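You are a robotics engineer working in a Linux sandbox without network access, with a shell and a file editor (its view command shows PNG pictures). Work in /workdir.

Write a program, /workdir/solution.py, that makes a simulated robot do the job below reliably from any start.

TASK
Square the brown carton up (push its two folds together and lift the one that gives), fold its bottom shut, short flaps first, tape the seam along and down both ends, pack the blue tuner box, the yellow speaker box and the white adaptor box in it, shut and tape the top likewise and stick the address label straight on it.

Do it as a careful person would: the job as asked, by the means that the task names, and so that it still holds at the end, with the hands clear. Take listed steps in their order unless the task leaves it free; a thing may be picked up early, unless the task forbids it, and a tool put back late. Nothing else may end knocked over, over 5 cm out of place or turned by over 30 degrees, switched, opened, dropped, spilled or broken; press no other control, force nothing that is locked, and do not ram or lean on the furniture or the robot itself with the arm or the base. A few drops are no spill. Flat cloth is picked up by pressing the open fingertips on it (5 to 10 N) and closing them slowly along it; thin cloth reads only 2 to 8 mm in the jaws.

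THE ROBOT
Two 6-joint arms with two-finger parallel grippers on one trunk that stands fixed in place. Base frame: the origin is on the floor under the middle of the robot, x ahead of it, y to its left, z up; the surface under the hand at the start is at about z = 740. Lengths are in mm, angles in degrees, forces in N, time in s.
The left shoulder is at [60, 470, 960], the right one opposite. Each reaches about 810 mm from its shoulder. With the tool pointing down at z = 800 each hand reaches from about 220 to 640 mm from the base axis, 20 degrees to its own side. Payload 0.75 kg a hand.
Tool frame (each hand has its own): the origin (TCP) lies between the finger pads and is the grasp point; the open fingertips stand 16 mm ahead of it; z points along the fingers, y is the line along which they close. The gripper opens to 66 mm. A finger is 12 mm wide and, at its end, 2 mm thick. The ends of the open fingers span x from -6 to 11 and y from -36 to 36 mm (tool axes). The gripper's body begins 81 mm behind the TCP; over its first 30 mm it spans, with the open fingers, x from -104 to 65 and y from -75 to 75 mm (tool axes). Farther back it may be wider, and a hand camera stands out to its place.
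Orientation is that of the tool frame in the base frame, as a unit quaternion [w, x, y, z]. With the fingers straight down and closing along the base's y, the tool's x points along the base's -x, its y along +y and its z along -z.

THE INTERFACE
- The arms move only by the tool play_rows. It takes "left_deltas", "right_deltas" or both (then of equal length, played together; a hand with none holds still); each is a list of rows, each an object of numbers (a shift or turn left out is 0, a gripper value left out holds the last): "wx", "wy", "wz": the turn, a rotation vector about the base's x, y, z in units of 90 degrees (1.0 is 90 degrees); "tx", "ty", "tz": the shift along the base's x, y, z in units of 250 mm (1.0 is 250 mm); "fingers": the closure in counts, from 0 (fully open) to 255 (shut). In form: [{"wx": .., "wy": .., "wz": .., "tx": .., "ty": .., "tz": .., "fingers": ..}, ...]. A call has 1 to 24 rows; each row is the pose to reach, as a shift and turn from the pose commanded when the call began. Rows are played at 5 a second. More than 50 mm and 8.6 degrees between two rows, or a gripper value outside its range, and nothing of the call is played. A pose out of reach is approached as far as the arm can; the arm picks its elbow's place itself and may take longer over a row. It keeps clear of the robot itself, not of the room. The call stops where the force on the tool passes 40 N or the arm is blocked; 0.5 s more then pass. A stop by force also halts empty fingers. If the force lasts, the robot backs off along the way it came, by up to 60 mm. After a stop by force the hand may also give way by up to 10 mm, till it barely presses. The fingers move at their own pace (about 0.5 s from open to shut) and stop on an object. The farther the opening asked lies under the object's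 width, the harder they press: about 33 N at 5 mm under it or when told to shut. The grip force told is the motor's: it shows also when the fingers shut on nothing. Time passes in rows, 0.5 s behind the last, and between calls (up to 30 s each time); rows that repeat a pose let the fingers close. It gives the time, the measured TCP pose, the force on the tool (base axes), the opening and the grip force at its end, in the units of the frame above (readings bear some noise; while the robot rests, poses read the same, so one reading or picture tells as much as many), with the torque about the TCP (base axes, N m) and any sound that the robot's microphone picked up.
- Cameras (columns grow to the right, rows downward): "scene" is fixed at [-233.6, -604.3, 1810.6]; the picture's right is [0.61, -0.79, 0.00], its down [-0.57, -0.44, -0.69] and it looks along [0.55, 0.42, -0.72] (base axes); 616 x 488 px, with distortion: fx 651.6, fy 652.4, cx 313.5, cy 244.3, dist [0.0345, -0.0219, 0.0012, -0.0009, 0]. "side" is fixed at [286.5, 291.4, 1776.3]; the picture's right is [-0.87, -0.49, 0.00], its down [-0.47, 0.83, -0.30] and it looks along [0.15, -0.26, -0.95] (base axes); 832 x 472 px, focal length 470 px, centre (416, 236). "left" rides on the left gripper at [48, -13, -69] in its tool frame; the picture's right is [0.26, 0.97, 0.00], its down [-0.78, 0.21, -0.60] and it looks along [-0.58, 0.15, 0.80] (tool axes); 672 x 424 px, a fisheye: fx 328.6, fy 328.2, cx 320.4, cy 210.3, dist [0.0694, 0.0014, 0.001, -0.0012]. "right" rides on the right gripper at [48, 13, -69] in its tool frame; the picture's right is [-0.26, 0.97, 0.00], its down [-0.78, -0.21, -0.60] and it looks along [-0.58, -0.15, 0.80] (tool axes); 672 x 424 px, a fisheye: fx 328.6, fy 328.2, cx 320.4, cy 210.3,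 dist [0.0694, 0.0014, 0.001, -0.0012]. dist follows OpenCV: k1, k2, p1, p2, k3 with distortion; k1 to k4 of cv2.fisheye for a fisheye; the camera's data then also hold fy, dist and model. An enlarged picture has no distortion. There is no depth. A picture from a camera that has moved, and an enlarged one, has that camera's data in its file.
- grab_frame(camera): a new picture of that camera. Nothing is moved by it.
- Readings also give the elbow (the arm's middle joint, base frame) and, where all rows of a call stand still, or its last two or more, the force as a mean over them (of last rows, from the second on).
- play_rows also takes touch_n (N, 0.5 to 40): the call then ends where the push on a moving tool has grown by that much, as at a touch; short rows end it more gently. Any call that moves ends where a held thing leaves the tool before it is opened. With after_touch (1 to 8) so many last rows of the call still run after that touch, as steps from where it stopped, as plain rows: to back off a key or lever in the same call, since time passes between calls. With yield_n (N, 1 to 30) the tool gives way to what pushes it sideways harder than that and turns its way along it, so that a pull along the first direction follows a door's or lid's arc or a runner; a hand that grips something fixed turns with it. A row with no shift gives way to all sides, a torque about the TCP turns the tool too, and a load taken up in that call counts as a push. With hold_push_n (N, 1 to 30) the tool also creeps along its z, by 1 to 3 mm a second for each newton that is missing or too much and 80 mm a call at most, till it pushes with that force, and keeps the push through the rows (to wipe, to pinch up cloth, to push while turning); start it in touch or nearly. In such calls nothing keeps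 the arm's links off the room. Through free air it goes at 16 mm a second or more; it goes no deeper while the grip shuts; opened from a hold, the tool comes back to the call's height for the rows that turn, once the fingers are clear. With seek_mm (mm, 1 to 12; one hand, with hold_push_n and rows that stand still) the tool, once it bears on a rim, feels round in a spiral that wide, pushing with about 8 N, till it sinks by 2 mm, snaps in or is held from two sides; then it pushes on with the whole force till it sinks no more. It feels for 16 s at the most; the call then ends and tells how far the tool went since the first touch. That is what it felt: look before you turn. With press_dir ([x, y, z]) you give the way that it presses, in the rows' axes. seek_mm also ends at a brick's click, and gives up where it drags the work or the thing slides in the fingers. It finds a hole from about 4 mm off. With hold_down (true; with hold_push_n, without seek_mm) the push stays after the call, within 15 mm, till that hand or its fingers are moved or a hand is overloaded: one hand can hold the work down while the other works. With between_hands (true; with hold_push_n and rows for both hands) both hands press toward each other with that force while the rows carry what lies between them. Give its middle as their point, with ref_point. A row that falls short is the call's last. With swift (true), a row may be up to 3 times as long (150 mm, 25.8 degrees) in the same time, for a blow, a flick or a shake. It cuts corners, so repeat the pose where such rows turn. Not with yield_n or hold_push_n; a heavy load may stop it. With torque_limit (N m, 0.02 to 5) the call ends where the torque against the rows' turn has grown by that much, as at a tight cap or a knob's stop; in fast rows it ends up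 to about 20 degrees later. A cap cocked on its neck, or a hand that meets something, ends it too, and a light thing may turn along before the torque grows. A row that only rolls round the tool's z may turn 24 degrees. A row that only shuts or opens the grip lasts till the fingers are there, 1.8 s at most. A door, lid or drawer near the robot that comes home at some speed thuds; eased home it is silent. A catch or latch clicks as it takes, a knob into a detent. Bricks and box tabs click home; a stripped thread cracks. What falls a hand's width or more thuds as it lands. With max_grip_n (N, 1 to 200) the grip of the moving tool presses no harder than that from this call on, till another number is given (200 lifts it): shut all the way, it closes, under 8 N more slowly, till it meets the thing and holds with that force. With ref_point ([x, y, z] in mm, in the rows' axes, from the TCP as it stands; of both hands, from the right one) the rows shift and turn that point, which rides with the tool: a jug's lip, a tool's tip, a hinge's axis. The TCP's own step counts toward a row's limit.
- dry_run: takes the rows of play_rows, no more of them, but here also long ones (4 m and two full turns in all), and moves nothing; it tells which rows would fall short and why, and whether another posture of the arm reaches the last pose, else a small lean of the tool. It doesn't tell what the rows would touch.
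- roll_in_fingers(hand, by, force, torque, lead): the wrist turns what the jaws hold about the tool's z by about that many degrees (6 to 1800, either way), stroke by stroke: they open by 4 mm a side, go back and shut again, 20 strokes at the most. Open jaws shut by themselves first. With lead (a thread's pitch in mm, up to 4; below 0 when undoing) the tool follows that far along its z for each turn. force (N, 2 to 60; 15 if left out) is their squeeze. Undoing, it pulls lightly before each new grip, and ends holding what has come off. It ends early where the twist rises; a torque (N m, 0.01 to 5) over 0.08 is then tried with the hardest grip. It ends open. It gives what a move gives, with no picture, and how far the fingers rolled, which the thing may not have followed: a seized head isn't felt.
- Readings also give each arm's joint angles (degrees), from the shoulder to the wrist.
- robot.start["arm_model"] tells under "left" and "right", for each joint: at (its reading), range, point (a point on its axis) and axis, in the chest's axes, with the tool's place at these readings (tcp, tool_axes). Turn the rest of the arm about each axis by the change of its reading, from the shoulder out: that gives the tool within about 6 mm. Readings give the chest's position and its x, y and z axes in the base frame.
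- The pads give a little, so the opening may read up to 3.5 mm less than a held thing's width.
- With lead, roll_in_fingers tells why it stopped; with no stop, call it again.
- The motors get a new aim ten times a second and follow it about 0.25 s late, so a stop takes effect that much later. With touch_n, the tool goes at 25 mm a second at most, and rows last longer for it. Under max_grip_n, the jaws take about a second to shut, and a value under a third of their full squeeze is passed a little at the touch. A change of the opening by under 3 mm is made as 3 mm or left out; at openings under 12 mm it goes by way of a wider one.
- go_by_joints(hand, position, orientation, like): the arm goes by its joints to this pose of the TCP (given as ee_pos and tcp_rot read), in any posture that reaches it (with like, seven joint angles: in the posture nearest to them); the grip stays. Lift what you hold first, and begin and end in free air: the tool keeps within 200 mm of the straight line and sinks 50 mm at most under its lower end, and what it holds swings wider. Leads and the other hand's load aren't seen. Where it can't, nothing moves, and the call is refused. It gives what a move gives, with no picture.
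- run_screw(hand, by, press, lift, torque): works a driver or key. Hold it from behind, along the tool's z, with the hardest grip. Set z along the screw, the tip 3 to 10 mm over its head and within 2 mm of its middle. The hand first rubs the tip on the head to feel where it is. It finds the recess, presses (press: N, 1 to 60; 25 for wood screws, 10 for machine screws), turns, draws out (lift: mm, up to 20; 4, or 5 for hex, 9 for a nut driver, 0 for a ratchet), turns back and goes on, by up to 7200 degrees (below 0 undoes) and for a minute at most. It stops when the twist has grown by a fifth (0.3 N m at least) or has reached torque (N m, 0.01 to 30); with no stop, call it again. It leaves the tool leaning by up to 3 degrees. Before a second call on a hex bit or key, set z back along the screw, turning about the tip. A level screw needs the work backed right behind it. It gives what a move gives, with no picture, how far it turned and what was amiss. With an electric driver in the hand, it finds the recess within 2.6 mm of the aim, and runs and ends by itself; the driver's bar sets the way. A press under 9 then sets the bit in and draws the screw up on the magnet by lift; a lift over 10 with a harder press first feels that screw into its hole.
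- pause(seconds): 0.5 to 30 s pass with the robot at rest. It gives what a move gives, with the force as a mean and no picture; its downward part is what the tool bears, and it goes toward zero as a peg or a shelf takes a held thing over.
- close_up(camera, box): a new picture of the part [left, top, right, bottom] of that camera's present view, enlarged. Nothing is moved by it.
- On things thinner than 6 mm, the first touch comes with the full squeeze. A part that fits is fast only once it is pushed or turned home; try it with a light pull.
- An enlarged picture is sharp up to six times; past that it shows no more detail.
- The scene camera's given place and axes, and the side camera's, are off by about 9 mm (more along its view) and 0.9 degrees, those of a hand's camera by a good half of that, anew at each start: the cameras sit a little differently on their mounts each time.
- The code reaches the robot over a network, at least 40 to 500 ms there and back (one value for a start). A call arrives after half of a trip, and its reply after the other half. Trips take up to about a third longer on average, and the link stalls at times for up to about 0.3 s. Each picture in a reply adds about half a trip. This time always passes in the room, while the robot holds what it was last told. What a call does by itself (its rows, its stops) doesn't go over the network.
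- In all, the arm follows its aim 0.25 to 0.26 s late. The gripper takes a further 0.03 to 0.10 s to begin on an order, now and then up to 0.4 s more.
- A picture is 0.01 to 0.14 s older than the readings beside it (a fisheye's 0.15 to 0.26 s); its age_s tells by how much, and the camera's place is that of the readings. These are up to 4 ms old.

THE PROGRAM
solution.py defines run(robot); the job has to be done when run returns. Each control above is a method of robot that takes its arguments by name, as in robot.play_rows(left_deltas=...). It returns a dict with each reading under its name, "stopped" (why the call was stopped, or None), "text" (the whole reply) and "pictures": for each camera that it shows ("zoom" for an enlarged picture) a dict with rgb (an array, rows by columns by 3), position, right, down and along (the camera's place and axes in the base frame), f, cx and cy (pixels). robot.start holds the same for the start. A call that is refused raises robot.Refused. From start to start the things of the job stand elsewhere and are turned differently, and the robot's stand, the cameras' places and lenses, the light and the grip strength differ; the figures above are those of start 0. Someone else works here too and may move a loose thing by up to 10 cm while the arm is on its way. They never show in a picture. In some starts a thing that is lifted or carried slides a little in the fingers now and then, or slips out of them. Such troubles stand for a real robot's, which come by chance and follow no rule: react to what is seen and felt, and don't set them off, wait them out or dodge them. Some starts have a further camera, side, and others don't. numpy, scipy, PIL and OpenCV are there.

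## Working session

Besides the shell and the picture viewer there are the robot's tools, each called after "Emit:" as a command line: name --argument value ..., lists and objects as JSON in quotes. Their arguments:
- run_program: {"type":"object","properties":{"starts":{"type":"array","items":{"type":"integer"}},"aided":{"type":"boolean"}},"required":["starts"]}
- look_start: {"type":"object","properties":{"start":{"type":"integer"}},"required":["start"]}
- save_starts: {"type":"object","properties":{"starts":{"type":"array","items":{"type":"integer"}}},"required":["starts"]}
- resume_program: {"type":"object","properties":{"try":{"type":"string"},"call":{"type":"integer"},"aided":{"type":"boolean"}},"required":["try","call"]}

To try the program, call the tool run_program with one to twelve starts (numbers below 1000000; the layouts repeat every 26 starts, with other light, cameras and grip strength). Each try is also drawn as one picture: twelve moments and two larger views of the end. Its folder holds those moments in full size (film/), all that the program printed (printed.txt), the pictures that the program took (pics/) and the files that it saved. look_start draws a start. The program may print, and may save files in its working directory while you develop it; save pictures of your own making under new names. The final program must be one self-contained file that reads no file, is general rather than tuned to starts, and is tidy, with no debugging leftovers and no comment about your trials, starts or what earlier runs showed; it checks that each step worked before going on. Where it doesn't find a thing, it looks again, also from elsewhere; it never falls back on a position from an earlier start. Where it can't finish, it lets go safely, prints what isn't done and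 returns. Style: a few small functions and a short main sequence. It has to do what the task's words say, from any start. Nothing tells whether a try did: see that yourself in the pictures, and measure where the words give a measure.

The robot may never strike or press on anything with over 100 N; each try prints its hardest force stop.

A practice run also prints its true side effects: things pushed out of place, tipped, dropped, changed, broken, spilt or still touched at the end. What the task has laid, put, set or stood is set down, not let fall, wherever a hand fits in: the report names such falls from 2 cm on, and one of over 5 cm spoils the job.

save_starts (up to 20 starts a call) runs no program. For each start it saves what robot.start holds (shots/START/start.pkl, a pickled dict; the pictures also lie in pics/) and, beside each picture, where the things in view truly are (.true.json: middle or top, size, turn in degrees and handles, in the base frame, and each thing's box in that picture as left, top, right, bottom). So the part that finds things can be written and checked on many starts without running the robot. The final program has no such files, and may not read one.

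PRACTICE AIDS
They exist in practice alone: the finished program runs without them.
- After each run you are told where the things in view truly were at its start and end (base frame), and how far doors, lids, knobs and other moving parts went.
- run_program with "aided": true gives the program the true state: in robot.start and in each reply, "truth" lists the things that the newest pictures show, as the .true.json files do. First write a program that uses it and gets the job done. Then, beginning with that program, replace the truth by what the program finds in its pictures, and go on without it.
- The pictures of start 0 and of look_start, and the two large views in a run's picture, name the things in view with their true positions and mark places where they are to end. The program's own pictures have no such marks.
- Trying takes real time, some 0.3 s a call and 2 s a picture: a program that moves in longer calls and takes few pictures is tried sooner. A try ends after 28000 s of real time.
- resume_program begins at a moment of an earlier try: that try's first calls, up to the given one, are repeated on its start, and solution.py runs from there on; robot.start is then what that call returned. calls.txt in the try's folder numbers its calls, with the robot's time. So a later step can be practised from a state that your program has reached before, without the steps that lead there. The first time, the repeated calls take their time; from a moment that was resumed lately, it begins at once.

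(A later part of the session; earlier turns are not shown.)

```bash
cd /workdir && wc -l p/*.py && cat p/a_geo.py p/b_arm.py p/c_see.py
```

```text
  174 p/a_geo.py
  194 p/b_arm.py
  166 p/c_see.py
  169 p/d_things.py
  188 p/e_bot.py
  250 p/f_carton.py
  214 p/g_flaps.py
  224 p/h_tape.py
  145 p/i_pack.py
 1724 total
"""Squares up a flat carton, shuts and tapes its bottom, packs three boxes, shuts and tapes its top and labels it.

Lengths are in mm, angles in degrees, forces in N. Poses and frames are 4 x 4 matrices in the base frame.
A solid is an array of blocks, a block is its eight corners.
"""
import contextlib
import copy
import itertools
import re

import cv2
import numpy as np
from scipy.optimize import least_squares
from scipy.spatial.transform import Rotation


class Trouble(Exception):
    """A step did not go as it should."""


def check(worked, complaint):
    if not worked:
        raise Trouble(complaint)


def attempt(step, *arguments, tries=3):
    """Every step starts from what was last seen, so one that went wrong can be taken again."""
    for _ in range(tries - 1):
        try:
            return step(*arguments)
        except Trouble as trouble:
            print('%s again: %s' % (step.__name__, trouble))
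    return step(*arguments)


# ---------------------------------------------------------------- geometry

X, Y, Z = np.eye(3)
NONE = np.zeros(3)
TIP = 17.0
CUBE = np.array(list(itertools.product((-0.5, 0.5), repeat=3)))
inv = np.linalg.inv
norm = np.linalg.norm


def cos(angle):
    return np.cos(np.radians(angle))


def sin(angle):
    return np.sin(np.radians(angle))


def bearing(x, y):
    return np.degrees(np.arctan2(y, x))


def wrap(angle, period=360):
    return (angle + period / 2) % period - period / 2


def unit(v):
    return np.asarray(v, float) / norm(v)


def pose(place, axes=np.eye(3)):
    T = np.eye(4)
    T[:3, :3], T[:3, 3] = axes, place
    return T


def shift(x=0.0, y=0.0, z=0.0):
    return pose([x, y, z])


def rx(angle):
    c, s = cos(angle), sin(angle)
    return np.array([[1, 0, 0, 0], [0, c, -s, 0], [0, s, c, 0], [0, 0, 0, 1]])


def ry(angle):
    c, s = cos(angle), sin(angle)
    return np.array([[c, 0, s, 0], [0, 1, 0, 0], [-s, 0, c, 0], [0, 0, 0, 1]])


def rz(angle):
    c, s = cos(angle), sin(angle)
    return np.array([[c, -s, 0, 0], [s, c, 0, 0], [0, 0, 1, 0], [0, 0, 0, 1]])


def level(x, y, z, yaw=0.0):
    return shift(x, y, z) @ rz(yaw)


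def yaw_of(T):
    """The turn about the vertical of a frame whose y lies level."""
    return bearing(T[1, 1], -T[0, 1])


def put(T, points):
    return np.asarray(points, float) @ T[:3, :3].T + T[:3, 3]


def up(T, height):
    return shift(z=height) @ T


def back(T, distance):
    return T @ shift(z=-distance)


def about(point, turn):
    return pose(point) @ turn @ pose(-np.asarray(point, float))


def twist(step):
    """A shift and a rotation vector as a matrix."""
    return pose(step[:3], Rotation.from_rotvec(np.radians(step[3:6])).as_matrix())


def between(A, B):
    """The shift and the rotation vector, in base axes, that lead from one pose to another."""
    return np.r_[B[:3, 3] - A[:3, 3], np.degrees(Rotation.from_matrix(B[:3, :3] @ A[:3, :3].T).as_rotvec())]


def moved(T, step):
    return pose(T[:3, 3] + step[:3], twist(step)[:3, :3] @ T[:3, :3])


def blend(A, B, share):
    return moved(A, share * between(A, B))


def apart(A, B):
    step = between(A, B)
    return norm(step[:3]), norm(step[3:])


def near(A, B, mm, deg):
    far, angle = apart(A, B)
    return far < mm and angle < deg


def hand(tip, heading=0.0, lean=0.0, roll=0.0):
    """The tool pose with the fingertips at `tip`, pointing down but for `lean` toward `heading`.
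    Without roll the fingers close across the heading and the camera trails."""
    return pose(tip) @ rz(heading) @ ry(180 - lean) @ rz(roll) @ shift(z=-TIP)


def block(centre, size):
    return CUBE * size + centre


def planes(solid):
    """Outward normals and offsets of the blocks' faces."""
    a, b, c = (solid[:, corners] for corners in ([0, 4, 0, 2, 0, 1], [1, 5, 1, 3, 2, 3], [2, 6, 4, 6, 4, 5]))
    normals = np.cross(b - a, c - a)
    normals *= np.sign((normals * (a - solid.mean(1, keepdims=True))).sum(2, keepdims=True)) / norm(normals, axis=2, keepdims=True)
    return normals, (normals * a).sum(2, keepdims=True)


def distance(points, solid):
    """How far at least each point is from the nearest block."""
    normals, offsets = planes(solid)
    return (normals @ points.T - offsets).max(1).min(0)


def first_hit(rays, solid):
    """How far, in its own length, each ray from the origin gets before it meets a block."""
    normals, offsets = planes(solid)
    rate = normals @ rays.T + 1e-12
    reach = offsets / rate
    enter, leave = np.where(rate < 0, reach, 0).max(1), np.where(rate > 0, reach, np.inf).min(1)
    return np.where(enter < leave, enter, np.inf).min(0)
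from a_geo import *


# ---------------------------------------------------------------- one arm

LIMITS = np.array([[-174, -103, 3, -174, -104, -174], [174, 69, 177, 174, 125, 174]], float)
UPPER_ARM, FOREARM, HAND = np.array([59.6, 0, 300]), 300.0, 199.8
PARK = np.array([0, -20, 105, 0, 80, 0.0])
OPEN = 66.0
SAG = np.array([0, 0.173, 0.09, 0.40, 0.186, 0])
STICTION = np.array([0.153, 0.443, 0.45, 0.12, 0.21, 0.146])
STIFFNESS = np.array([135, 320, 330, 140, 300, 20])
HAND_BALLS = np.array([[0, 52, -85, 28], [0, -52, -85, 28], [0, 0, -85, 28], [0, 0, -120, 32], [-82, 0, -118, 40],
                       [50, 0, -76, 24], [0, 0, -165, 42], [0, 0, -205, 45]], float)

HAND_CORNERS = np.array([[0, 76, -100], [0, -76, -100], [-110, 0, -92], [-110, 0, -145]], float)


class Arm:
    """Kinematics of one arm, and the command that takes its soft joints where they are wanted.
    Joint angles are the true ones: the readings plus the offsets that the survey finds."""

    def __init__(self, name, start):
        self.name, self.side = name, 1 if name == 'left' else -1
        self.shoulder = np.array([60, 470 * self.side, 960.0])
        self.offset = np.zeros(6)
        self.take(None)
        self.read(start)
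        self.give_in()
        self.command = self.aim(self.q)
        self.mount = self.given_mount = inv(self.fk(self.q)) @ camera_pose(start['pictures'][name])
        self.cast, self.past_fingers = NONE, np.float32(1)

    def read(self, reply):
        self.reading = np.delete(np.array(reply[self.name + '_joint angles'], float), 2)
        self.gap = reply[self.name + '_finger_gap']

    def take(self, thing, grasp=None, weight=0.0):
        """Notes what the hand holds, that thing's frame in the tool, its mass and where it was taken."""
        self.holds, self.grasp, self.load, self.tip = thing, grasp, weight, TIP * Z
        self.taken_at = self.goal() if thing else None

    def lose(self):
        """What has slipped out lies somewhere under where it was."""
        thing, last = self.holds, self.at() @ self.grasp
        thing.frame = level(*last[:2, 3], thing.frame[2, 3], yaw_of(last))
        self.take(None)

    def give_in(self):
        """After a stop the robot holds the arm where it has got to."""
        self.q = self.reading + self.offset
        self.command = self.fk(self.reading)
        self.drag, self.push, self.checks = np.zeros(6), NONE, 0

    def chain(self, q):
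        """A point on each joint's axis, the axes and the tool pose."""
        m = -self.side
        waist = pose(self.shoulder) @ rz(m * q[0])
        elbow = waist @ ry(q[1]) @ pose(UPPER_ARM) @ ry(q[2] - 90)
        wrist = elbow @ shift(FOREARM) @ rx(m * q[3])
        flange = wrist @ ry(q[4])
        frames = np.array([waist, waist, elbow, wrist, wrist, flange])
        axes = frames[range(6), :3, [2, 1, 1, 0, 1, 0]] * np.array([[m], [1], [1], [m], [1], [m]])
        return frames[:, :3, 3], axes, flange @ rx(m * q[5]) @ shift(HAND) @ ry(90)

    def fk(self, q):
        return self.chain(q)[2]

    def ik(self, T, like):
        """The joint angles for a tool pose that lie nearest to `like`; None if it is out of reach."""
        m, upper, bend = -self.side, norm(UPPER_ARM), bearing(UPPER_ARM[2], UPPER_ARM[0])
        w = T[:3, 3] - HAND * T[:3, 2] - self.shoulder
        d = norm(w)
        if not 60 < d < upper + FOREARM - 0.5:
            return None
        waist = bearing(w[0], w[1])
        lift = bearing(w[2], norm(w[:2])) - np.degrees(np.arccos((upper ** 2 + d * d - FOREARM ** 2) / (2 * upper * d))) - bend
        elbow = np.degrees(np.arccos((d * d - upper ** 2 - FOREARM ** 2) / (2 * upper * FOREARM))) + bend
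        W = (rz(waist) @ ry(lift + elbow - 90)).T[:3, :3] @ (T @ ry(-90))[:3, :3]
        options = np.array([[m * waist, lift, elbow, m * bearing(-s * W[2, 0], s * W[1, 0]),
                             s * bearing(W[0, 0], norm(W[0, 1:])), m * bearing(s * W[0, 2], s * W[0, 1])] for s in (1, -1)])
        options = like + wrap(options - like)
        return options[np.abs(options - like).sum(1).argmin()]

    def line(self, q, goal, rows):
        """Joint angles along a straight line to a pose, or along a line in joint space; None if a limit is met."""
        if goal.ndim == 1:
            return list(np.linspace(q, goal, rows + 1)[1:])
        start, path = self.fk(q), []
        for i in range(rows):
            q = self.ik(blend(start, goal, (i + 1) / rows), q)
            if q is None or (q < LIMITS[0]).any() or (q > LIMITS[1]).any():
                return None
            path.append(q)
        return path

    def follow(self, poses, bend=1):
        """Joint angles at short steps through these poses, the wrist bent this way all along; None if there are none."""
        start = self.ik(poses[0], np.array([0, 0, 90, 0, 90, 0.0]))
        if start is None:
            return None
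        if start[4] * bend < 0:
            start = start * [1, 1, 1, 1, -1, 1] + [0, 0, 0, 180, 0, 180]
        path = [wrap(start)]
        for T in poses:
            far, angle = apart(self.fk(path[-1]), T)
            line = self.line(path[-1], T, int(max(far / 40, angle / 10)) + 1)
            if line is None or min(q[4] * bend for q in line) < 6:
                return None
            path += line

    def ease(self, poses, bend=1):
        """By about how many degrees the joints keep off their limits, a straight wrist and a straight elbow along
        these poses, and by how many mm the hand keeps off the platform that the robot stands on."""
        path = self.follow(poses, bend)
        if path is None:
            return -np.inf
        corners = np.concatenate([put(self.fk(q - self.offset), HAND_CORNERS) for q in path])
        return min((path - LIMITS[0]).min(), (LIMITS[1] - path).min(), (path[:, 4] * bend).min() - 6, path[:, 2].min() - 22,
                   np.maximum(corners[:, 0] - 186, corners[:, 2] - 838).min())

    def torques(self, q):
        """What the arm's weight, its load and the wanted push put on each joint, in N m."""
        points, axes, tool = self.chain(q)

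        def of(place, force):
            return (axes * np.cross(place - points, force)).sum(1) / 1000
        down = -9.81 * Z
        weight = (of(0.25 * points[1] + 0.75 * points[2], 0.79 * down) * [1, 1, 0, 0, 0, 0]
                  + of(0.38 * points[2] + 0.62 * points[3], 0.73 * down) * [1, 1, 1, 0, 0, 0] + of(put(tool, -75 * Z), 0.955 * down))
        return weight, of(tool[:3, 3], self.load * down), of(put(tool, self.tip), self.push)

    def aim(self, q):
        """The pose to command so that the joints come to rest at q."""
        weight, load, push = self.torques(q)
        friction = (STICTION + [0, 0.087 * abs(weight[1] + load[1]), 0, 0, 0, 0]) * self.drag
        return self.fk(q - self.offset - SAG * weight + friction + np.degrees((push - load) / STIFFNESS))

    def rows(self, path, pushes, gap):
        """The rows for one call along these joint angles."""
        origin, rows = self.command, []
        for q, self.push in zip(path, pushes):
            self.drag, self.q = np.clip(self.drag + (q - self.q) / 0.15, -1, 1), q
            goal = self.aim(q)
            far, angle = apart(self.command, goal)
            self.command = blend(self.command, goal, 1 / max(1, far / 49.5, angle / 8.5))
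            step = between(origin, self.command) / [250, 250, 250, 90, 90, 90]
            rows.append(dict(zip(('tx', 'ty', 'tz', 'wx', 'wy', 'wz'), step.tolist())))
            if gap is not None:
                rows[-1]['fingers'] = round(255 * (1 - gap / OPEN))
        return rows

    def check_command(self):
        """In free air, what the arm misses its goal by is mostly an error in the command that it is thought to hold."""
        self.checks += 1
        self.command = moved(self.command, between(self.fk(self.q - self.offset), self.fk(self.reading)) * max(1 / self.checks, 0.25))

    def at(self):
        return self.fk(self.reading + self.offset)

    def goal(self):
        return self.fk(self.q)

    def balls(self, q):
        """Spheres (x, y, z, radius) that cover the forearm, the hand and what it holds."""
        points, _, tool = self.chain(q)
        fingers = [[0, s * (self.gap / 2 + y), z, r] for s in (1, -1) for y, z, r in ((1, 11, 7), (7, -12, 15), (13, -45, 27))]
        local = np.vstack([fingers, HAND_BALLS])
        if self.holds:
            local = np.vstack([local, np.c_[put(self.grasp, self.holds.balls[:, :3]), self.holds.balls[:, 3]]])
        forearm = np.linspace(points[2], points[3], 6)[:-1]
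        return np.vstack([np.c_[put(tool, local[:, :3]), local[:, 3]], np.c_[forearm, [45] * 5]])

    def to(self, *goals, gap=None, push=None):
        """An order for Bot.move: poses or joint angles to pass, the fingers' gap, and the force to end with."""
        return self, goals, gap, push


def easiest(plans, ease, enough=12):
    """The first of these plans that is easy enough, else the easiest."""
    best, chosen = -np.inf, None
    for plan in plans:
        if ease(plan) > best:
            best, chosen = ease(plan), plan
        if best >= enough:
            break
    check(chosen is not None, 'a pose is out of reach')
    return chosen


def camera_pose(picture):
    u, _, v = np.linalg.svd(np.column_stack([picture['right'], picture['down'], picture['along']]))
    return pose(picture['position'], u @ v)
from b_arm import *


# ---------------------------------------------------------------- seeing

EDGES = np.array([(i, i | bit) for i in range(8) for bit in (1, 2, 4) if not i & bit])

# A colour is a range of tones (log red/green, log green/blue, log brightness) from lit to shaded, and a tolerance.
BROWN = (0.20, 0.31, 5.0), (0.33, 0.55, 4.0), (0.09, 0.14, 1.2)
BLUE = (-0.31, -0.34, 4.9), (-0.48, -0.47, 4.2), (0.13, 0.12, 0.9)
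YELLOW = (0.16, 0.8, 5.1), (0.2, 1.1, 4.4), (0.1, 0.25, 1.0)
WHITE = (0.01, 0.03, 5.6), (0.02, 0.06, 4.9), (0.09, 0.09, 0.35)
PAPER = (0.01, 0.01, 5.7), (0.01, 0.01, 5.3), (0.09, 0.07, 0.35)
RED = (0.5, 0.0, 4.9), (1.05, 0.12, 4.2), (0.25, 0.14, 1.0)
TAPE = (0.38, 0.68, 4.9), (0.43, 0.82, 4.2), (0.1, 0.18, 1.0)
GLOSSY_TAPE = (0.3, 0.22, 4.6), (0.46, 0.8, 4.1), (0.11, 0.16, 1.0)
GREEN = (-0.30, 0.12, 4.8), (-0.38, 0.15, 4.2), (0.12, 0.1, 1.0)


def sample(image, pixels):
    flat = pixels.astype(np.float32).reshape(-1, 2)
    padded = np.pad(flat, ((0, 1000 - len(flat) % 1000), (0, 0))).reshape(-1, 1000, 2)
    values = cv2.remap(image, padded, None, cv2.INTER_LINEAR)
    return values.reshape(-1, *image.shape[2:])[:len(flat)].reshape(pixels.shape[:-1] + image.shape[2:])


class View:
    """A hand camera's picture, with the joint readings that it was taken at."""

    def __init__(self, picture, arm, other):
        self.arm, self.lens = arm, {key: picture[key] for key in ('f', 'fy', 'cx', 'cy', 'dist')}
        self.reading = arm.ik(camera_pose(picture) @ inv(arm.given_mount), arm.reading)
        if self.reading is None:
            self.reading = arm.reading
        self.rgb = cv2.GaussianBlur(picture['rgb'].astype(np.float32), (0, 0), 0.7)
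        self.others = other.balls(other.reading + other.offset)
        self.settle()

    def settle(self):
        """Works out where the camera truly was, and masks what the robot hides."""
        self.frame = self.arm.fk(self.reading + self.arm.offset) @ self.arm.mount
        self.clear = np.pad(np.ones(np.subtract(self.rgb.shape[:2], 4), np.float32), 2) * self.arm.past_fingers
        for centre, radius in zip(self.local(self.others[:, :3]), self.others[:, 3]):
            if centre[2] > 0:
                cv2.circle(self.clear, self.project(centre).astype(int).tolist(), int(1.3 * radius * self.lens['f'] / norm(centre)), 0, -1)

    def local(self, points):
        return put(inv(self.frame), points)

    def project(self, points):
        """Pixels of points in the camera's own frame."""
        k, lens = self.lens['dist'], self.lens
        radius = np.hypot(points[..., 0], points[..., 1]) + 1e-9
        angle = np.arctan2(radius, points[..., 2])
        square = np.minimum(angle, 1.5) ** 2
        scale = angle * (1 + square * (k[0] + square * (k[1] + square * (k[2] + square * k[3])))) / radius
        return points[..., :2] * scale[..., None] * [lens['f'], lens['fy']] + [lens['cx'], lens['cy']]

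    def shows(self, points):
        """For each point, whether it lies in the picture and the robot doesn't hide it."""
        return sample(self.clear, self.project(self.local(points))) > 0.99

    def tones(self):
        log = np.log(self.rgb + 8)
        return np.stack([log[..., 0] - log[..., 1], log[..., 1] - log[..., 2], log.mean(2)], 2) - self.arm.cast

    def like(self, *colours):
        """For each pixel, from 0 to 1, how well it matches one of these colours."""
        tones, best = self.tones(), 0
        for lit, shaded, tolerance in colours:
            off, span = (tones - lit) / tolerance, np.subtract(shaded, lit) / tolerance
            off -= np.clip(off @ span / (span @ span), 0, 1)[..., None] * span
            best = np.maximum(best, np.exp(-(off ** 2).sum(2)))
        return best.astype(np.float32)


def on_edges(solid, spots):
    corners = solid.reshape(-1, 3)
    first, second, share = spots
    return corners[first] + (corners[second] - corners[first]) * share[:, None]


def outline(view, solid, spacing):
    """Spots on the outline of a solid in the camera's frame, with their pixels and outward normals."""
    corners = solid.reshape(-1, 3)
    ends = (EDGES + 8 * np.arange(len(solid))[:, None, None]).reshape(-1, 2)
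    counts = np.round(norm(corners[ends[:, 0]] - corners[ends[:, 1]], axis=1) / spacing).astype(int)
    spots = (*np.repeat(ends, counts, 0).T, np.concatenate([(np.arange(n) + 0.5) / max(n, 1) for n in counts]))
    points = on_edges(solid, spots)
    aside = np.cross(points, corners[spots[1]] - corners[spots[0]])
    aside *= norm(points, axis=1, keepdims=True) / (norm(aside, axis=1, keepdims=True) + 1e-9) / view.lens['f']
    hit = np.array([np.isfinite(first_hit(points + pixels * aside, solid)) for pixels in (-2, -0.3, 0.3, 2)])
    keep = (hit[0] == hit[1]) & (hit[2] == hit[3]) & (hit[1] != hit[2])
    points, aside = points[keep], (aside * np.where(hit[1], 1, -1)[:, None])[keep]
    pixels = view.project(points)
    normals = view.project(points + aside) - pixels
    return tuple(part[keep] for part in spots), pixels, normals / norm(normals, axis=1, keepdims=True)


def find_edges(view, like, solid, reach, spacing):
    """Where the picture has an edge of the right colour within `reach` pixels of the outline."""
    spots, pixels, normals = outline(view, solid, spacing)
    steps = np.arange(-reach - 3, reach + 3.01, 0.5)
    lines = pixels[:, None] + normals[:, None] * steps[:, None]
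    alike, clear, rgb = sample(like, lines), sample(view.clear, lines), sample(view.rgb, lines)
    strength = (norm(rgb[:, 8:-4] - rgb[:, 4:-8], axis=2) * np.clip(alike[:, :-12] - alike[:, 12:], 0, 1)
                * clear[:, :-12] * clear[:, 12:])
    best = strength.argmax(1)
    good = np.nonzero((strength.max(1) > 5) & (best > 0) & (best < strength.shape[1] - 1))[0]
    before, peak, after = (strength[good, best[good] + i] for i in (-1, 0, 1))
    offsets = steps[6 + best[good]] + 0.25 * (before - after) / (before - 2 * peak + after - 1e-9)
    visible = (sample(view.clear, pixels) > 0.99).sum()
    return tuple(part[good] for part in spots), pixels[good] + normals[good] * offsets[:, None], normals[good], visible


def misses(view, solid, edges):
    spots, pixels, normals, _ = edges
    return ((view.project(on_edges(solid, spots)) - pixels) * normals).sum(1)


def adjust(views, model, edges, x, sigma, scale):
    """Least squares on the edges found, with little weight on those that miss by more than `scale` pixels."""
    def cost(x):
        off = np.concatenate([misses(*each) for each in zip(views, model(x), edges)]) / scale
        return np.r_[0.5 * np.sign(off) * np.sqrt(np.log1p(off ** 2)), x / sigma]
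    return least_squares(cost, x, x_scale=sigma, max_nfev=12).x


def fit(views, likes, model, sigma, reaches, x=None, spacing=8.0):
    """Varies x by about sigma till the solids of model(x), one for each view, lie on the edges seen.
    Gives x and the share of the visible outline that was found."""
    sigma = np.array(sigma, float)
    x = np.zeros(len(sigma)) if x is None else x
    for reach in reaches:
        edges = [find_edges(*each, reach, spacing) for each in zip(views, likes, model(x))]
        x = adjust(views, model, edges, x, sigma, max(0.7, reach / 5))
    found = sum((np.abs(misses(*each)) < 2).sum() for each in zip(views, model(x), edges))
    return x, found / max(sum(each[3] for each in edges), 25)


def contrast(view, like, solid, shifts, cell):
    """For each shift of the solid, how much of its outline parts this colour from another, and how much is in view."""
    spots, _, normals = outline(view, solid, max(cell, 1.5) * 1.5)
    points = on_edges(solid, spots)
    pixels = view.project(points + shifts[:, None])
    across = normals * (1 + 0.7 * cell * view.lens['f'] / norm(points, axis=1, keepdims=True))
    clear = sample(view.clear, pixels - across) * sample(view.clear, pixels + across)
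    return np.array([((sample(like, pixels - across) - sample(like, pixels + across)) * clear).sum(1), clear.sum(1), clear.sum(1) * 0 + len(points)])


def standing_out(views, likes, solids, shifts, cell):
    parted, clear, whole = sum(contrast(*each, cell) for each in zip(views, likes, solids, shifts))
    return parted / (clear + 0.2 * whole + 1)


def search(views, likes, solid, frame, span, turns, cell):
    """The level shift and turn of a frame at which the solid stands out best."""
    steps = np.arange(-int(span / cell), int(span / cell) + 1) * cell
    shifts = np.array([(x, y, 0) for x in steps for y in steps])
    best = -np.inf, frame
    for turn in turns:
        turned = about(frame[:3, 3], rz(turn)) @ frame
        score = standing_out(views, likes, [view.local(put(turned, solid)) for view in views], [shifts @ view.frame[:3, :3] for view in views], cell)
        if score.max() > best[0]:
            best = score.max(), pose(shifts[score.argmax()]) @ turned
    return best[1]
```

```bash
cd /workdir && cat p/d_things.py p/e_bot.py
```

```text
from c_see import *


# ---------------------------------------------------------------- the things of the job

TABLE, BOARD = 740.0, 748.0
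LENGTH, WIDTH, HALF, FLAP, CARD = 240.0, 170.0, 50.7, 86.5, 4.0
FRONT, LEFT, BACK, RIGHT = range(4)
LONG, SHORT = [1 + FRONT, 1 + BACK], [1 + LEFT, 1 + RIGHT]
TOP = HALF + CARD / 2
LYING = ry(-90)


def panel(side, wall=90.0, angle=0.0):
    """The frame of an upper flap: on the middle of its crease, x out along the flap, z off its inner face.
    The carton's frame lies in its middle, with y along the seam and z up; `wall` is the angle at its left fold."""
    slant = np.array([sin(wall), -cos(wall), 0])
    way, middle = [(Y, -slant * WIDTH), (slant, Y * LENGTH), (-Y, slant * WIDTH), (-slant, -Y * LENGTH)][side]
    inward = np.cross(way, Z)
    crease = middle / 2 - inward * CARD / 2 + Z * (HALF - CARD * (side % 2))
    return pose(crease, np.column_stack([Z, -way, inward])) @ ry(-angle)


def carton_shape(angles):
    """Walls and flaps, from the wall angle, the four upper flaps' angles and the lower flaps' common one."""
    wall, lower, blocks = angles[0], angles[5], []
    for side, upper in enumerate(angles[1:5]):
        width, half = (LENGTH, WIDTH)[side % 2], HALF - CARD * (side % 2)
        flap = block([FLAP / 2, 0, 0], [FLAP, width - 6, CARD])
        blocks += [put(panel(side, wall), block([-half, 0, 0], [2 * half, width, CARD])),
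                   put(panel(side, wall, upper), flap), put(panel(side, wall, lower), flap) * [1, 1, -1]]
    return np.array(blocks)


def disc(centre, radius, height, parts=12):
    side = 2 * radius * np.tan(np.pi / 2 / parts)
    return [put(pose(centre) @ rz(180 * i / parts), block(NONE, [1.99 * radius, side, height])) for i in range(parts)]


class Thing:
    """Something of known shape and colour, and where it is thought to be."""

    def __init__(self, name, colours, shape, frame, angles=(), balls=((0, 0, 0, 10),)):
        self.name, self.colours, self.shape, self.frame = name, colours, shape, frame
        self.angles, self.balls, self.usual_place = np.array(angles, float), np.array(balls, float), frame[:2, 3]

    def blocks(self, angles=None):
        return self.shape(self.angles if angles is None else angles) if callable(self.shape) else np.array(self.shape)

    def solid(self):
        return put(self.frame, self.blocks())

    def place(self):
        return self.frame[:3, 3]


def locate(thing, views, span, turns, cell, give=()):
    """Looks for a thing within `span` and these turns of where it is thought to be, its angles within `give`.
    Gives its frame, its angles and the share of its outline that was found."""
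    likes = [view.like(*thing.colours) for view in views]
    start = search(views, likes, thing.blocks(), thing.frame, span, turns, cell)
    start = search(views, likes, thing.blocks(), start, 15, range(-6, 7, 3), 5)
    foot = thing.solid()[..., 2].min()

    def state(x):
        frame, blocks = moved(start, np.r_[x[:2], 0, 0, 0, x[2]]), thing.blocks(thing.angles + x[3:])
        return up(frame, foot - put(frame, blocks)[..., 2].min()), blocks

    def model(x):
        solid = put(*state(x))
        return [view.local(solid) for view in views]
    sigma = np.r_[10, 10, 5, np.maximum(give, 1e-3)]
    x, found = fit(views, likes, model, sigma, (20, 14, 9, 5, 3) if len(give) else (9, 5, 3), spacing=8 if len(give) else 4)
    return state(x)[0], thing.angles + x[3:], found


def likeliest(thing, former, views, give):
    """Searches ever wider. A place far off, or the thing's former state, has to fit the pictures clearly better."""
    best = 0, None, None
    for area in (24, (-6, 0, 6), 8), (132, range(-40, 41, 8), 12), (224, range(-90, 90, 10), 14):
        for guess, doubt in ((thing, 0), (former, 0.04)) if former else ((thing, 0),):
            frame, angles, found = locate(guess, views, *area, give)
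            found -= doubt + apart(frame, guess.frame)[0] / 2000
            best = (found, frame, angles) if found > best[0] else best
        if best[0] > 0.68:
            break
    return best


# ---------------------------------------------------------------- calibration

SURVEY = np.array([[19, -32, 123, 27, 80, -6], [94, -26, 145, -70, 57, -26], [74, -7, 128, -27, 32, 87],
                   [45, 7, 95, 16, 66, 8], [1, 42, 77, 73, 98, 67], [-1, 3, 143, 85, 66, -20]], float)
FINGER = np.array([[x, y, z] for xs, ys, z in (((-13.3, 14.6), (36.9, 49.2), -15), ((-2.4, 8), (34, 35.9), 16.9))
                   for x in xs for y in ys])


def find_mount(arm, views):
    """Where the camera truly sits, from the fingers: they are what stays dark in all its pictures."""
    view = copy.copy(views[0])
    view.rgb = np.max([each.rgb for each in views], 0)
    light = view.rgb.mean(2)
    bright, dark = np.median(light[:100]), np.percentile(light[150:], 15)
    like = np.clip(3 * ((bright + dark) / 2 - light) / (bright - dark) + 0.5, 0, 1).astype(np.float32)
    view.clear = np.ones_like(like)
    fingers = put(inv(arm.mount), [FINGER, FINGER * [1, -1, 1]])
    shifts = np.array(list(itertools.product(np.arange(-16.0, 17, 2), repeat=3)))
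    rough = shifts[contrast(view, like, fingers, shifts, 1.2)[0].argmax()]
    x, _ = fit([view], [like], lambda x: [put(twist(x), fingers)], [4, 4, 7, 0.35, 0.35, 0.35], (10, 6, 3, 3), np.r_[rough, NONE], 1.5)
    arm.mount = arm.mount @ inv(twist(x))
    arm.past_fingers = cv2.erode((like < 0.5).astype(np.float32), np.ones((7, 7)))


def find_cast(arm, views, carton):
    """How this camera tints the carton's brown."""
    spots = put(carton.frame, [(7, y, z) for y in range(-150, 151, 10) for z in range(-100, 101, 10)])
    tones = [sample(view.tones(), pixels)[sample(view.clear, pixels) > 0.99]
             for view in views for pixels in [view.project(view.local(spots))]]
    arm.cast = arm.cast + np.median(np.concatenate(tones), 0) - BROWN[0]


def own_edges(view, like, carton):
    """The flat carton's edges in one view, however far off its camera's place still is."""
    frame = search([view], [like], carton.blocks(), carton.frame, 70, range(-8, 9, 4), 10)
    solid = view.local(put(frame, carton.blocks()))
    x, _ = fit([view], [like], lambda x: [put(twist(x), solid)], [30, 30, 30, 4, 4, 4], (18, 12, 7, 4))
    return find_edges(view, like, put(twist(x), solid), 3, 8)


def reconcile(arms, pairs, carton, edges=None):
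    """Finds the joints' offsets, the cameras' mounts and the things' places that make these pairs of view and thing agree.
    The flat carton may lie a little on a board. Gives the share of the outlines that is then found."""
    things = list(dict.fromkeys(thing for _, thing in pairs))
    views, shapes = [view for view, _ in pairs], {thing: thing.blocks() for thing in things}

    def state(x):
        return ({arm: (arm.offset + part[:6], about(TIP * Z, twist(part[6:])) @ arm.mount) for arm, part in zip(arms, x[:24].reshape(2, -1))},
                {thing: moved(thing.frame, part) for thing, part in zip(things, x[24:].reshape(-1, 6))})

    def model(x):
        hands, frames = state(x)
        cameras = {view: inv(view.arm.fk(view.reading + hands[view.arm][0]) @ hands[view.arm][1]) for view in set(views)}
        return [put(cameras[view] @ frames[thing], shapes[thing]) for view, thing in pairs]
    sigma = np.concatenate([[1.5, 1.5, 1.5, 3, 3, 3, 0.7, 0.7, 0.7, 0.4, 0.4, 0.4]] * 2 + [
        [30, 30, 1.5, 0.3, 0.3, 5] if thing is carton and not edges else [30, 30, 0.1, 0.01, 0.01, 5] for thing in things])
    x = np.zeros(len(sigma))
    for scale in (40, 8) if edges else ():
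        x = adjust(views, model, edges, x, sigma, scale)
    x, found = fit(views, [view.like(*thing.colours) for view, thing in pairs], model, sigma, (6, 3) if edges else (8, 5, 3), x)
    hands, frames = state(x)
    for arm, (offset, arm.mount) in hands.items():
        arm.q, arm.offset = arm.q + offset - arm.offset, offset
    for thing in things:
        thing.frame = frames[thing]
    for view in set(views):
        view.settle()
    return found


def calibrate(arms, views, carton):
    """Finds the flat carton and, by it, how the arms and cameras truly stand."""
    for arm in arms:
        find_mount(arm, [view for view in views if view.arm is arm])
    for view in views:
        view.settle()
    carton.frame = search(views, [view.like(BROWN) for view in views], carton.blocks(), carton.frame, 225, range(-32, 33, 8), 25)
    for arm in arms:
        find_cast(arm, [view for view in views if view.arm is arm], carton)
    return reconcile(arms, [(view, carton) for view in views], carton, [own_edges(view, view.like(BROWN), carton) for view in views])
from d_things import *


# ---------------------------------------------------------------- the robot at its table

ROOM = np.array([block([500, 0, BOARD - 50], [2000, 3000, 100]), block([-100, 0, 738], [580, 3000, 200]),
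                 block([60, 470, 850], [140, 140, 380]), block([60, -470, 850], [140, 140, 380])])
SIGHT = unit([0, -0.22, 1])
VANTAGES = (-130, 220, 380), (-30, 150, 450), (-220, 120, 330)
CLOSE = (-110, 0, 290), (-140, 90, 380), (-40, -60, 420)


def poised(bend):
    """An arm clear of the table, its wrist bent by this much."""
    return np.array([10, -30, 120, 0, bend, 0.0])


class Bot:
    """Both arms, and the things that they have to keep clear of."""

    def __init__(self, robot):
        self.robot = robot
        self.left, self.right = self.arms = [Arm(name, robot.start) for name in ('left', 'right')]
        self.things, self.heard, self.gun_place = {}, [], None

    def other(self, arm):
        return self.right if arm is self.left else self.left

    def call(self, control, arms, **arguments):
        """A control that moves these arms."""
        try:
            reply = getattr(self.robot, control)(**arguments)
        except self.robot.Refused as refusal:
            for arm in arms:
                arm.give_in()
            raise Trouble(str(refusal))
        for arm in self.arms:
            arm.read(reply)
        self.heard += ', '.join(re.findall(r'^heard: (.*)', reply['text'], re.M)).split(', ')
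        for arm in self.arms:
            if arm.holds and arm.gap < 15:
                arm.lose()
        trouble = reply['stopped'] or ''.join(re.findall(r'^\w+ hand out of reach.*', reply['text'], re.M))
        if trouble:
            for arm in arms:
                arm.give_in()
            raise Trouble(trouble)

    def paths(self, orders, mm, deg):
        """Joint angles, row by row, that take the arms through their goals in step with each other."""
        paths = [[arm.q] for arm, *_ in orders]
        for leg in range(max(len(goals) for _, goals, *_ in orders)):
            def lines(rows):
                found = [arm.line(path[-1], goals[min(leg, len(goals) - 1)], rows) for path, (arm, goals, *_) in zip(paths, orders)]
                if None in found:
                    raise Trouble('a pose is out of reach')
                return found
            sizes = [np.divide(apart(arm.fk(a), arm.fk(b)), (mm, deg)).max()
                     for (arm, *_), path, line in zip(orders, paths, lines(8)) for a, b in zip(path[-1:] + line, line)]
            paths = [path + line for path, line in zip(paths, lines(max(1, int(np.ceil(8 * max(sizes))))))]
        return [path[1:] for path in paths]

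    def move(self, *orders, mm=36, deg=6.5, free=False, rest=0, **options):
        """Plays orders made by Arm.to, by at most mm and deg a row, and then `rest` still rows."""
        paths, rest = self.paths(orders, mm, deg), max(rest, 2 * free)
        pushes = [list(np.linspace(arm.push, arm.push if push is None else push, len(path) + 1)[1:])
                  for (arm, _, _, push), path in zip(orders, paths)]
        paths, pushes = ([each + each[-1:] * rest for each in lists] for lists in (paths, pushes))
        for part in np.array_split(range(len(paths[0])), -(-len(paths[0]) // 24)):
            rows = {arm.name + '_deltas': arm.rows([path[i] for i in part], [push[i] for i in part], gap)
                    for (arm, _, gap, _), path, push in zip(orders, paths, pushes)}
            self.call('play_rows', [arm for arm, *_ in orders], **rows, **options)
        for arm, *_ in orders if free else ():
            if np.abs(arm.reading + arm.offset - arm.q).max() > 8:
                self.swing(arm, arm.q)
            arm.check_command()

    def swing(self, arm, q):
        """By the robot's own joint move, for where rows have left the arm in another posture."""
        arm.q, arm.push, arm.checks = q, NONE, 0
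        arm.command = arm.aim(q)
        x, y, z, w = Rotation.from_matrix(arm.command[:3, :3]).as_quat().tolist()
        self.call('go_by_joints', [arm], hand=arm.name, position=arm.command[:3, 3].tolist(), orientation=[w, x, y, z],
                  like=np.insert(q - arm.offset, 2, 0).tolist())

    def grip(self, arms, gap, **options):
        """A flap that slides between the closing fingers stops the call, so it is repeated."""
        for _ in range(4):
            with contextlib.suppress(Trouble):
                return self.move(*(arm.to(arm.q, gap=gap) for arm in arms), rest=3, **options)

    def clearances(self, arm, path):
        """How far the arm is from everything else at each of these joint angles, and its wrist from over its shoulder."""
        solid = np.concatenate([ROOM] + [thing.solid() for thing in self.things.values() if thing is not arm.holds])
        balls, other = np.array([arm.balls(q) for q in path]), self.other(arm).balls(self.other(arm).q)
        room = distance(balls[..., :3].reshape(-1, 3), solid).reshape(len(path), -1)
        mutual = (norm(balls[:, :, None, :3] - other[:, :3], axis=3) - other[:, 3]).min(2)
        ahead = [put(ry(q[1]) @ pose(UPPER_ARM) @ ry(q[2] - 90), FOREARM * X)[0] for q in path]
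        return np.minimum((np.minimum(room, mutual) - balls[..., 3]).min(1), np.subtract(ahead, 60))

    def margin(self, arm, route):
        """By how much a route through these joint angles keeps the clearance that it should; that is less near its ends."""
        path = np.concatenate([np.linspace(a, b, 2 + int(np.abs(b - a).max() / 4)) for a, b in zip([arm.q] + route, route)])
        clear, way = self.clearances(arm, path), np.r_[0, np.cumsum(np.abs(np.diff(path, axis=0)).max(1))]
        return (clear - np.minimum(35, np.minimum(clear[0] + way, clear[-1] + way[-1] - way))).min()

    def bend_over(self, arm, **options):
        """Takes the wrist to the other side of straight, with no row ending near that singular posture."""
        way = -np.sign(arm.q[4])
        self.travel(arm, poised(-20 * way), **options)
        self.move(arm.to(poised(arm.offset[4] - 2.1 * way)), deg=4)
        self.move(arm.to(poised(arm.offset[4] + 6.1 * way)), mm=48, deg=8.4)
        self.move(arm.to(poised(20 * way)), deg=4, free=True)

    def travel(self, arm, *poses, gap=None, bend=1, **options):
        """Through free air to these joint angles, or to the first pose in a posture that can follow the others."""
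        path = poses if poses[0].ndim == 1 else arm.follow(poses, bend)
        check(path is not None, 'a pose is out of reach')
        q = path[0]
        if q[4] * arm.q[4] < 0:
            self.bend_over(arm, **options)
        routes, best = [[q]], (-np.inf, None)
        for lift in -np.array([[0, 12, 0, 0, 0, 0], [0, 25, 0, 0, 0, 0], [0, 10, 20, 0, 0, 0], [0, 45, 0, 0, 0, 0]]):
            home = np.r_[PARK[:3], arm.q[3:]] + lift, np.r_[PARK[:3], q[3:]] + lift
            routes += [[(arm.q + q) / 2 + lift, q], [arm.q + lift, q + lift, q], [arm.q + lift, *home, q + lift, q]]
        for route in routes:
            best = max(best, (self.margin(arm, route), route), key=lambda each: each[0])
            if best[0] > -1:
                break
        if best[0] < -30:
            raise Trouble('no free way for the %s arm' % arm.name)
        self.move(arm.to(*best[1], gap=gap, push=NONE), free=True, **options)

    def look(self, arm):
        return View(self.robot.grab_frame(camera=arm.name)['pictures'][arm.name], arm, self.other(arm))

    def vantage(self, arm, target, offset):
        """The easiest posture that aims the open hand's camera at a point from this offset, mirrored for the right arm."""
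        def facing(v):
            return rz(bearing(v[0], v[1])) @ ry(bearing(v[2], norm(v[:2])))
        for inward in np.arange(0, 0.8, 0.1):
            eye = target + np.multiply(offset, [1, arm.side, 1])
            eye[:2] += inward * (arm.shoulder - eye)[:2]
            poses = [pose(eye) @ facing(target - eye) @ rz(180 + roll) @ inv(facing(arm.mount[:3, :3] @ SIGHT)) @ pose(-arm.mount[:3, 3])
                     for roll in range(-80, 81, 20)]
            postures = [arm.follow([T])[0] for T in poses if arm.ease([T]) > 5]
            postures = [q for q in postures if self.clearances(arm, [q])[0] > 25]
            if postures:
                return min(postures, key=lambda q: norm(q[3:] - PARK[3:]))
        raise Trouble('no place to look from')

    def look_at(self, arms, target, offset):
        for arm in arms:
            self.travel(arm, self.vantage(arm, target, offset), gap=OPEN)
        return [self.look(arm) for arm in arms]

    def find(self, thing, arms, views=None, offsets=VANTAGES, give=(), enough=0.6, former=None):
        """Sees where a thing is: near where it is thought to be, else farther round, else from elsewhere, else round its usual place."""
        usual = copy.copy(thing)
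        usual.frame = shift(*thing.usual_place - thing.place()[:2]) @ thing.frame
        for guess, offset in [(thing, None)] * bool(views) + list(itertools.product((thing, usual), offsets)):
            views = views if offset is None else self.look_at(arms, guess.place(), offset)
            found, frame, angles = likeliest(guess, former, views, give)
            if found > enough:
                thing.frame, thing.angles, self.things[thing.name] = frame, angles, thing
                return
        raise Trouble('the %s is not to be found' % thing.name)

    def confirm(self, thing, arm, gap=None, **options):
        """A last look before a thing is touched, as someone may have moved it; if in doubt, a better one."""
        before, q = thing.frame, arm.q
        for views in [self.look(arm)], None:
            self.find(thing, [arm], views, **options)
            unmoved = near(before, thing.frame, 9, 7)
            if unmoved:
                break
        check(unmoved, 'the %s has been moved' % thing.name)
        thing.frame = before
        if arm.q is not q:
            self.travel(arm, q, gap=gap)

    def withdraw(self, arm):
        """Stops pushing, opens fingers that only pinch, and draws the hand back and up as far as it can."""
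        with contextlib.suppress(Trouble):
            self.move(arm.to(arm.q, push=NONE, gap=None if arm.holds or not 1 < arm.gap < 40 else 40), rest=3)
        for way in (-25 * arm.goal()[:3, 2] * (not arm.holds), 50 * Z, 50 * Z):
            with contextlib.suppress(Trouble):
                self.move(arm.to(pose(way) @ arm.goal()), mm=12)
```

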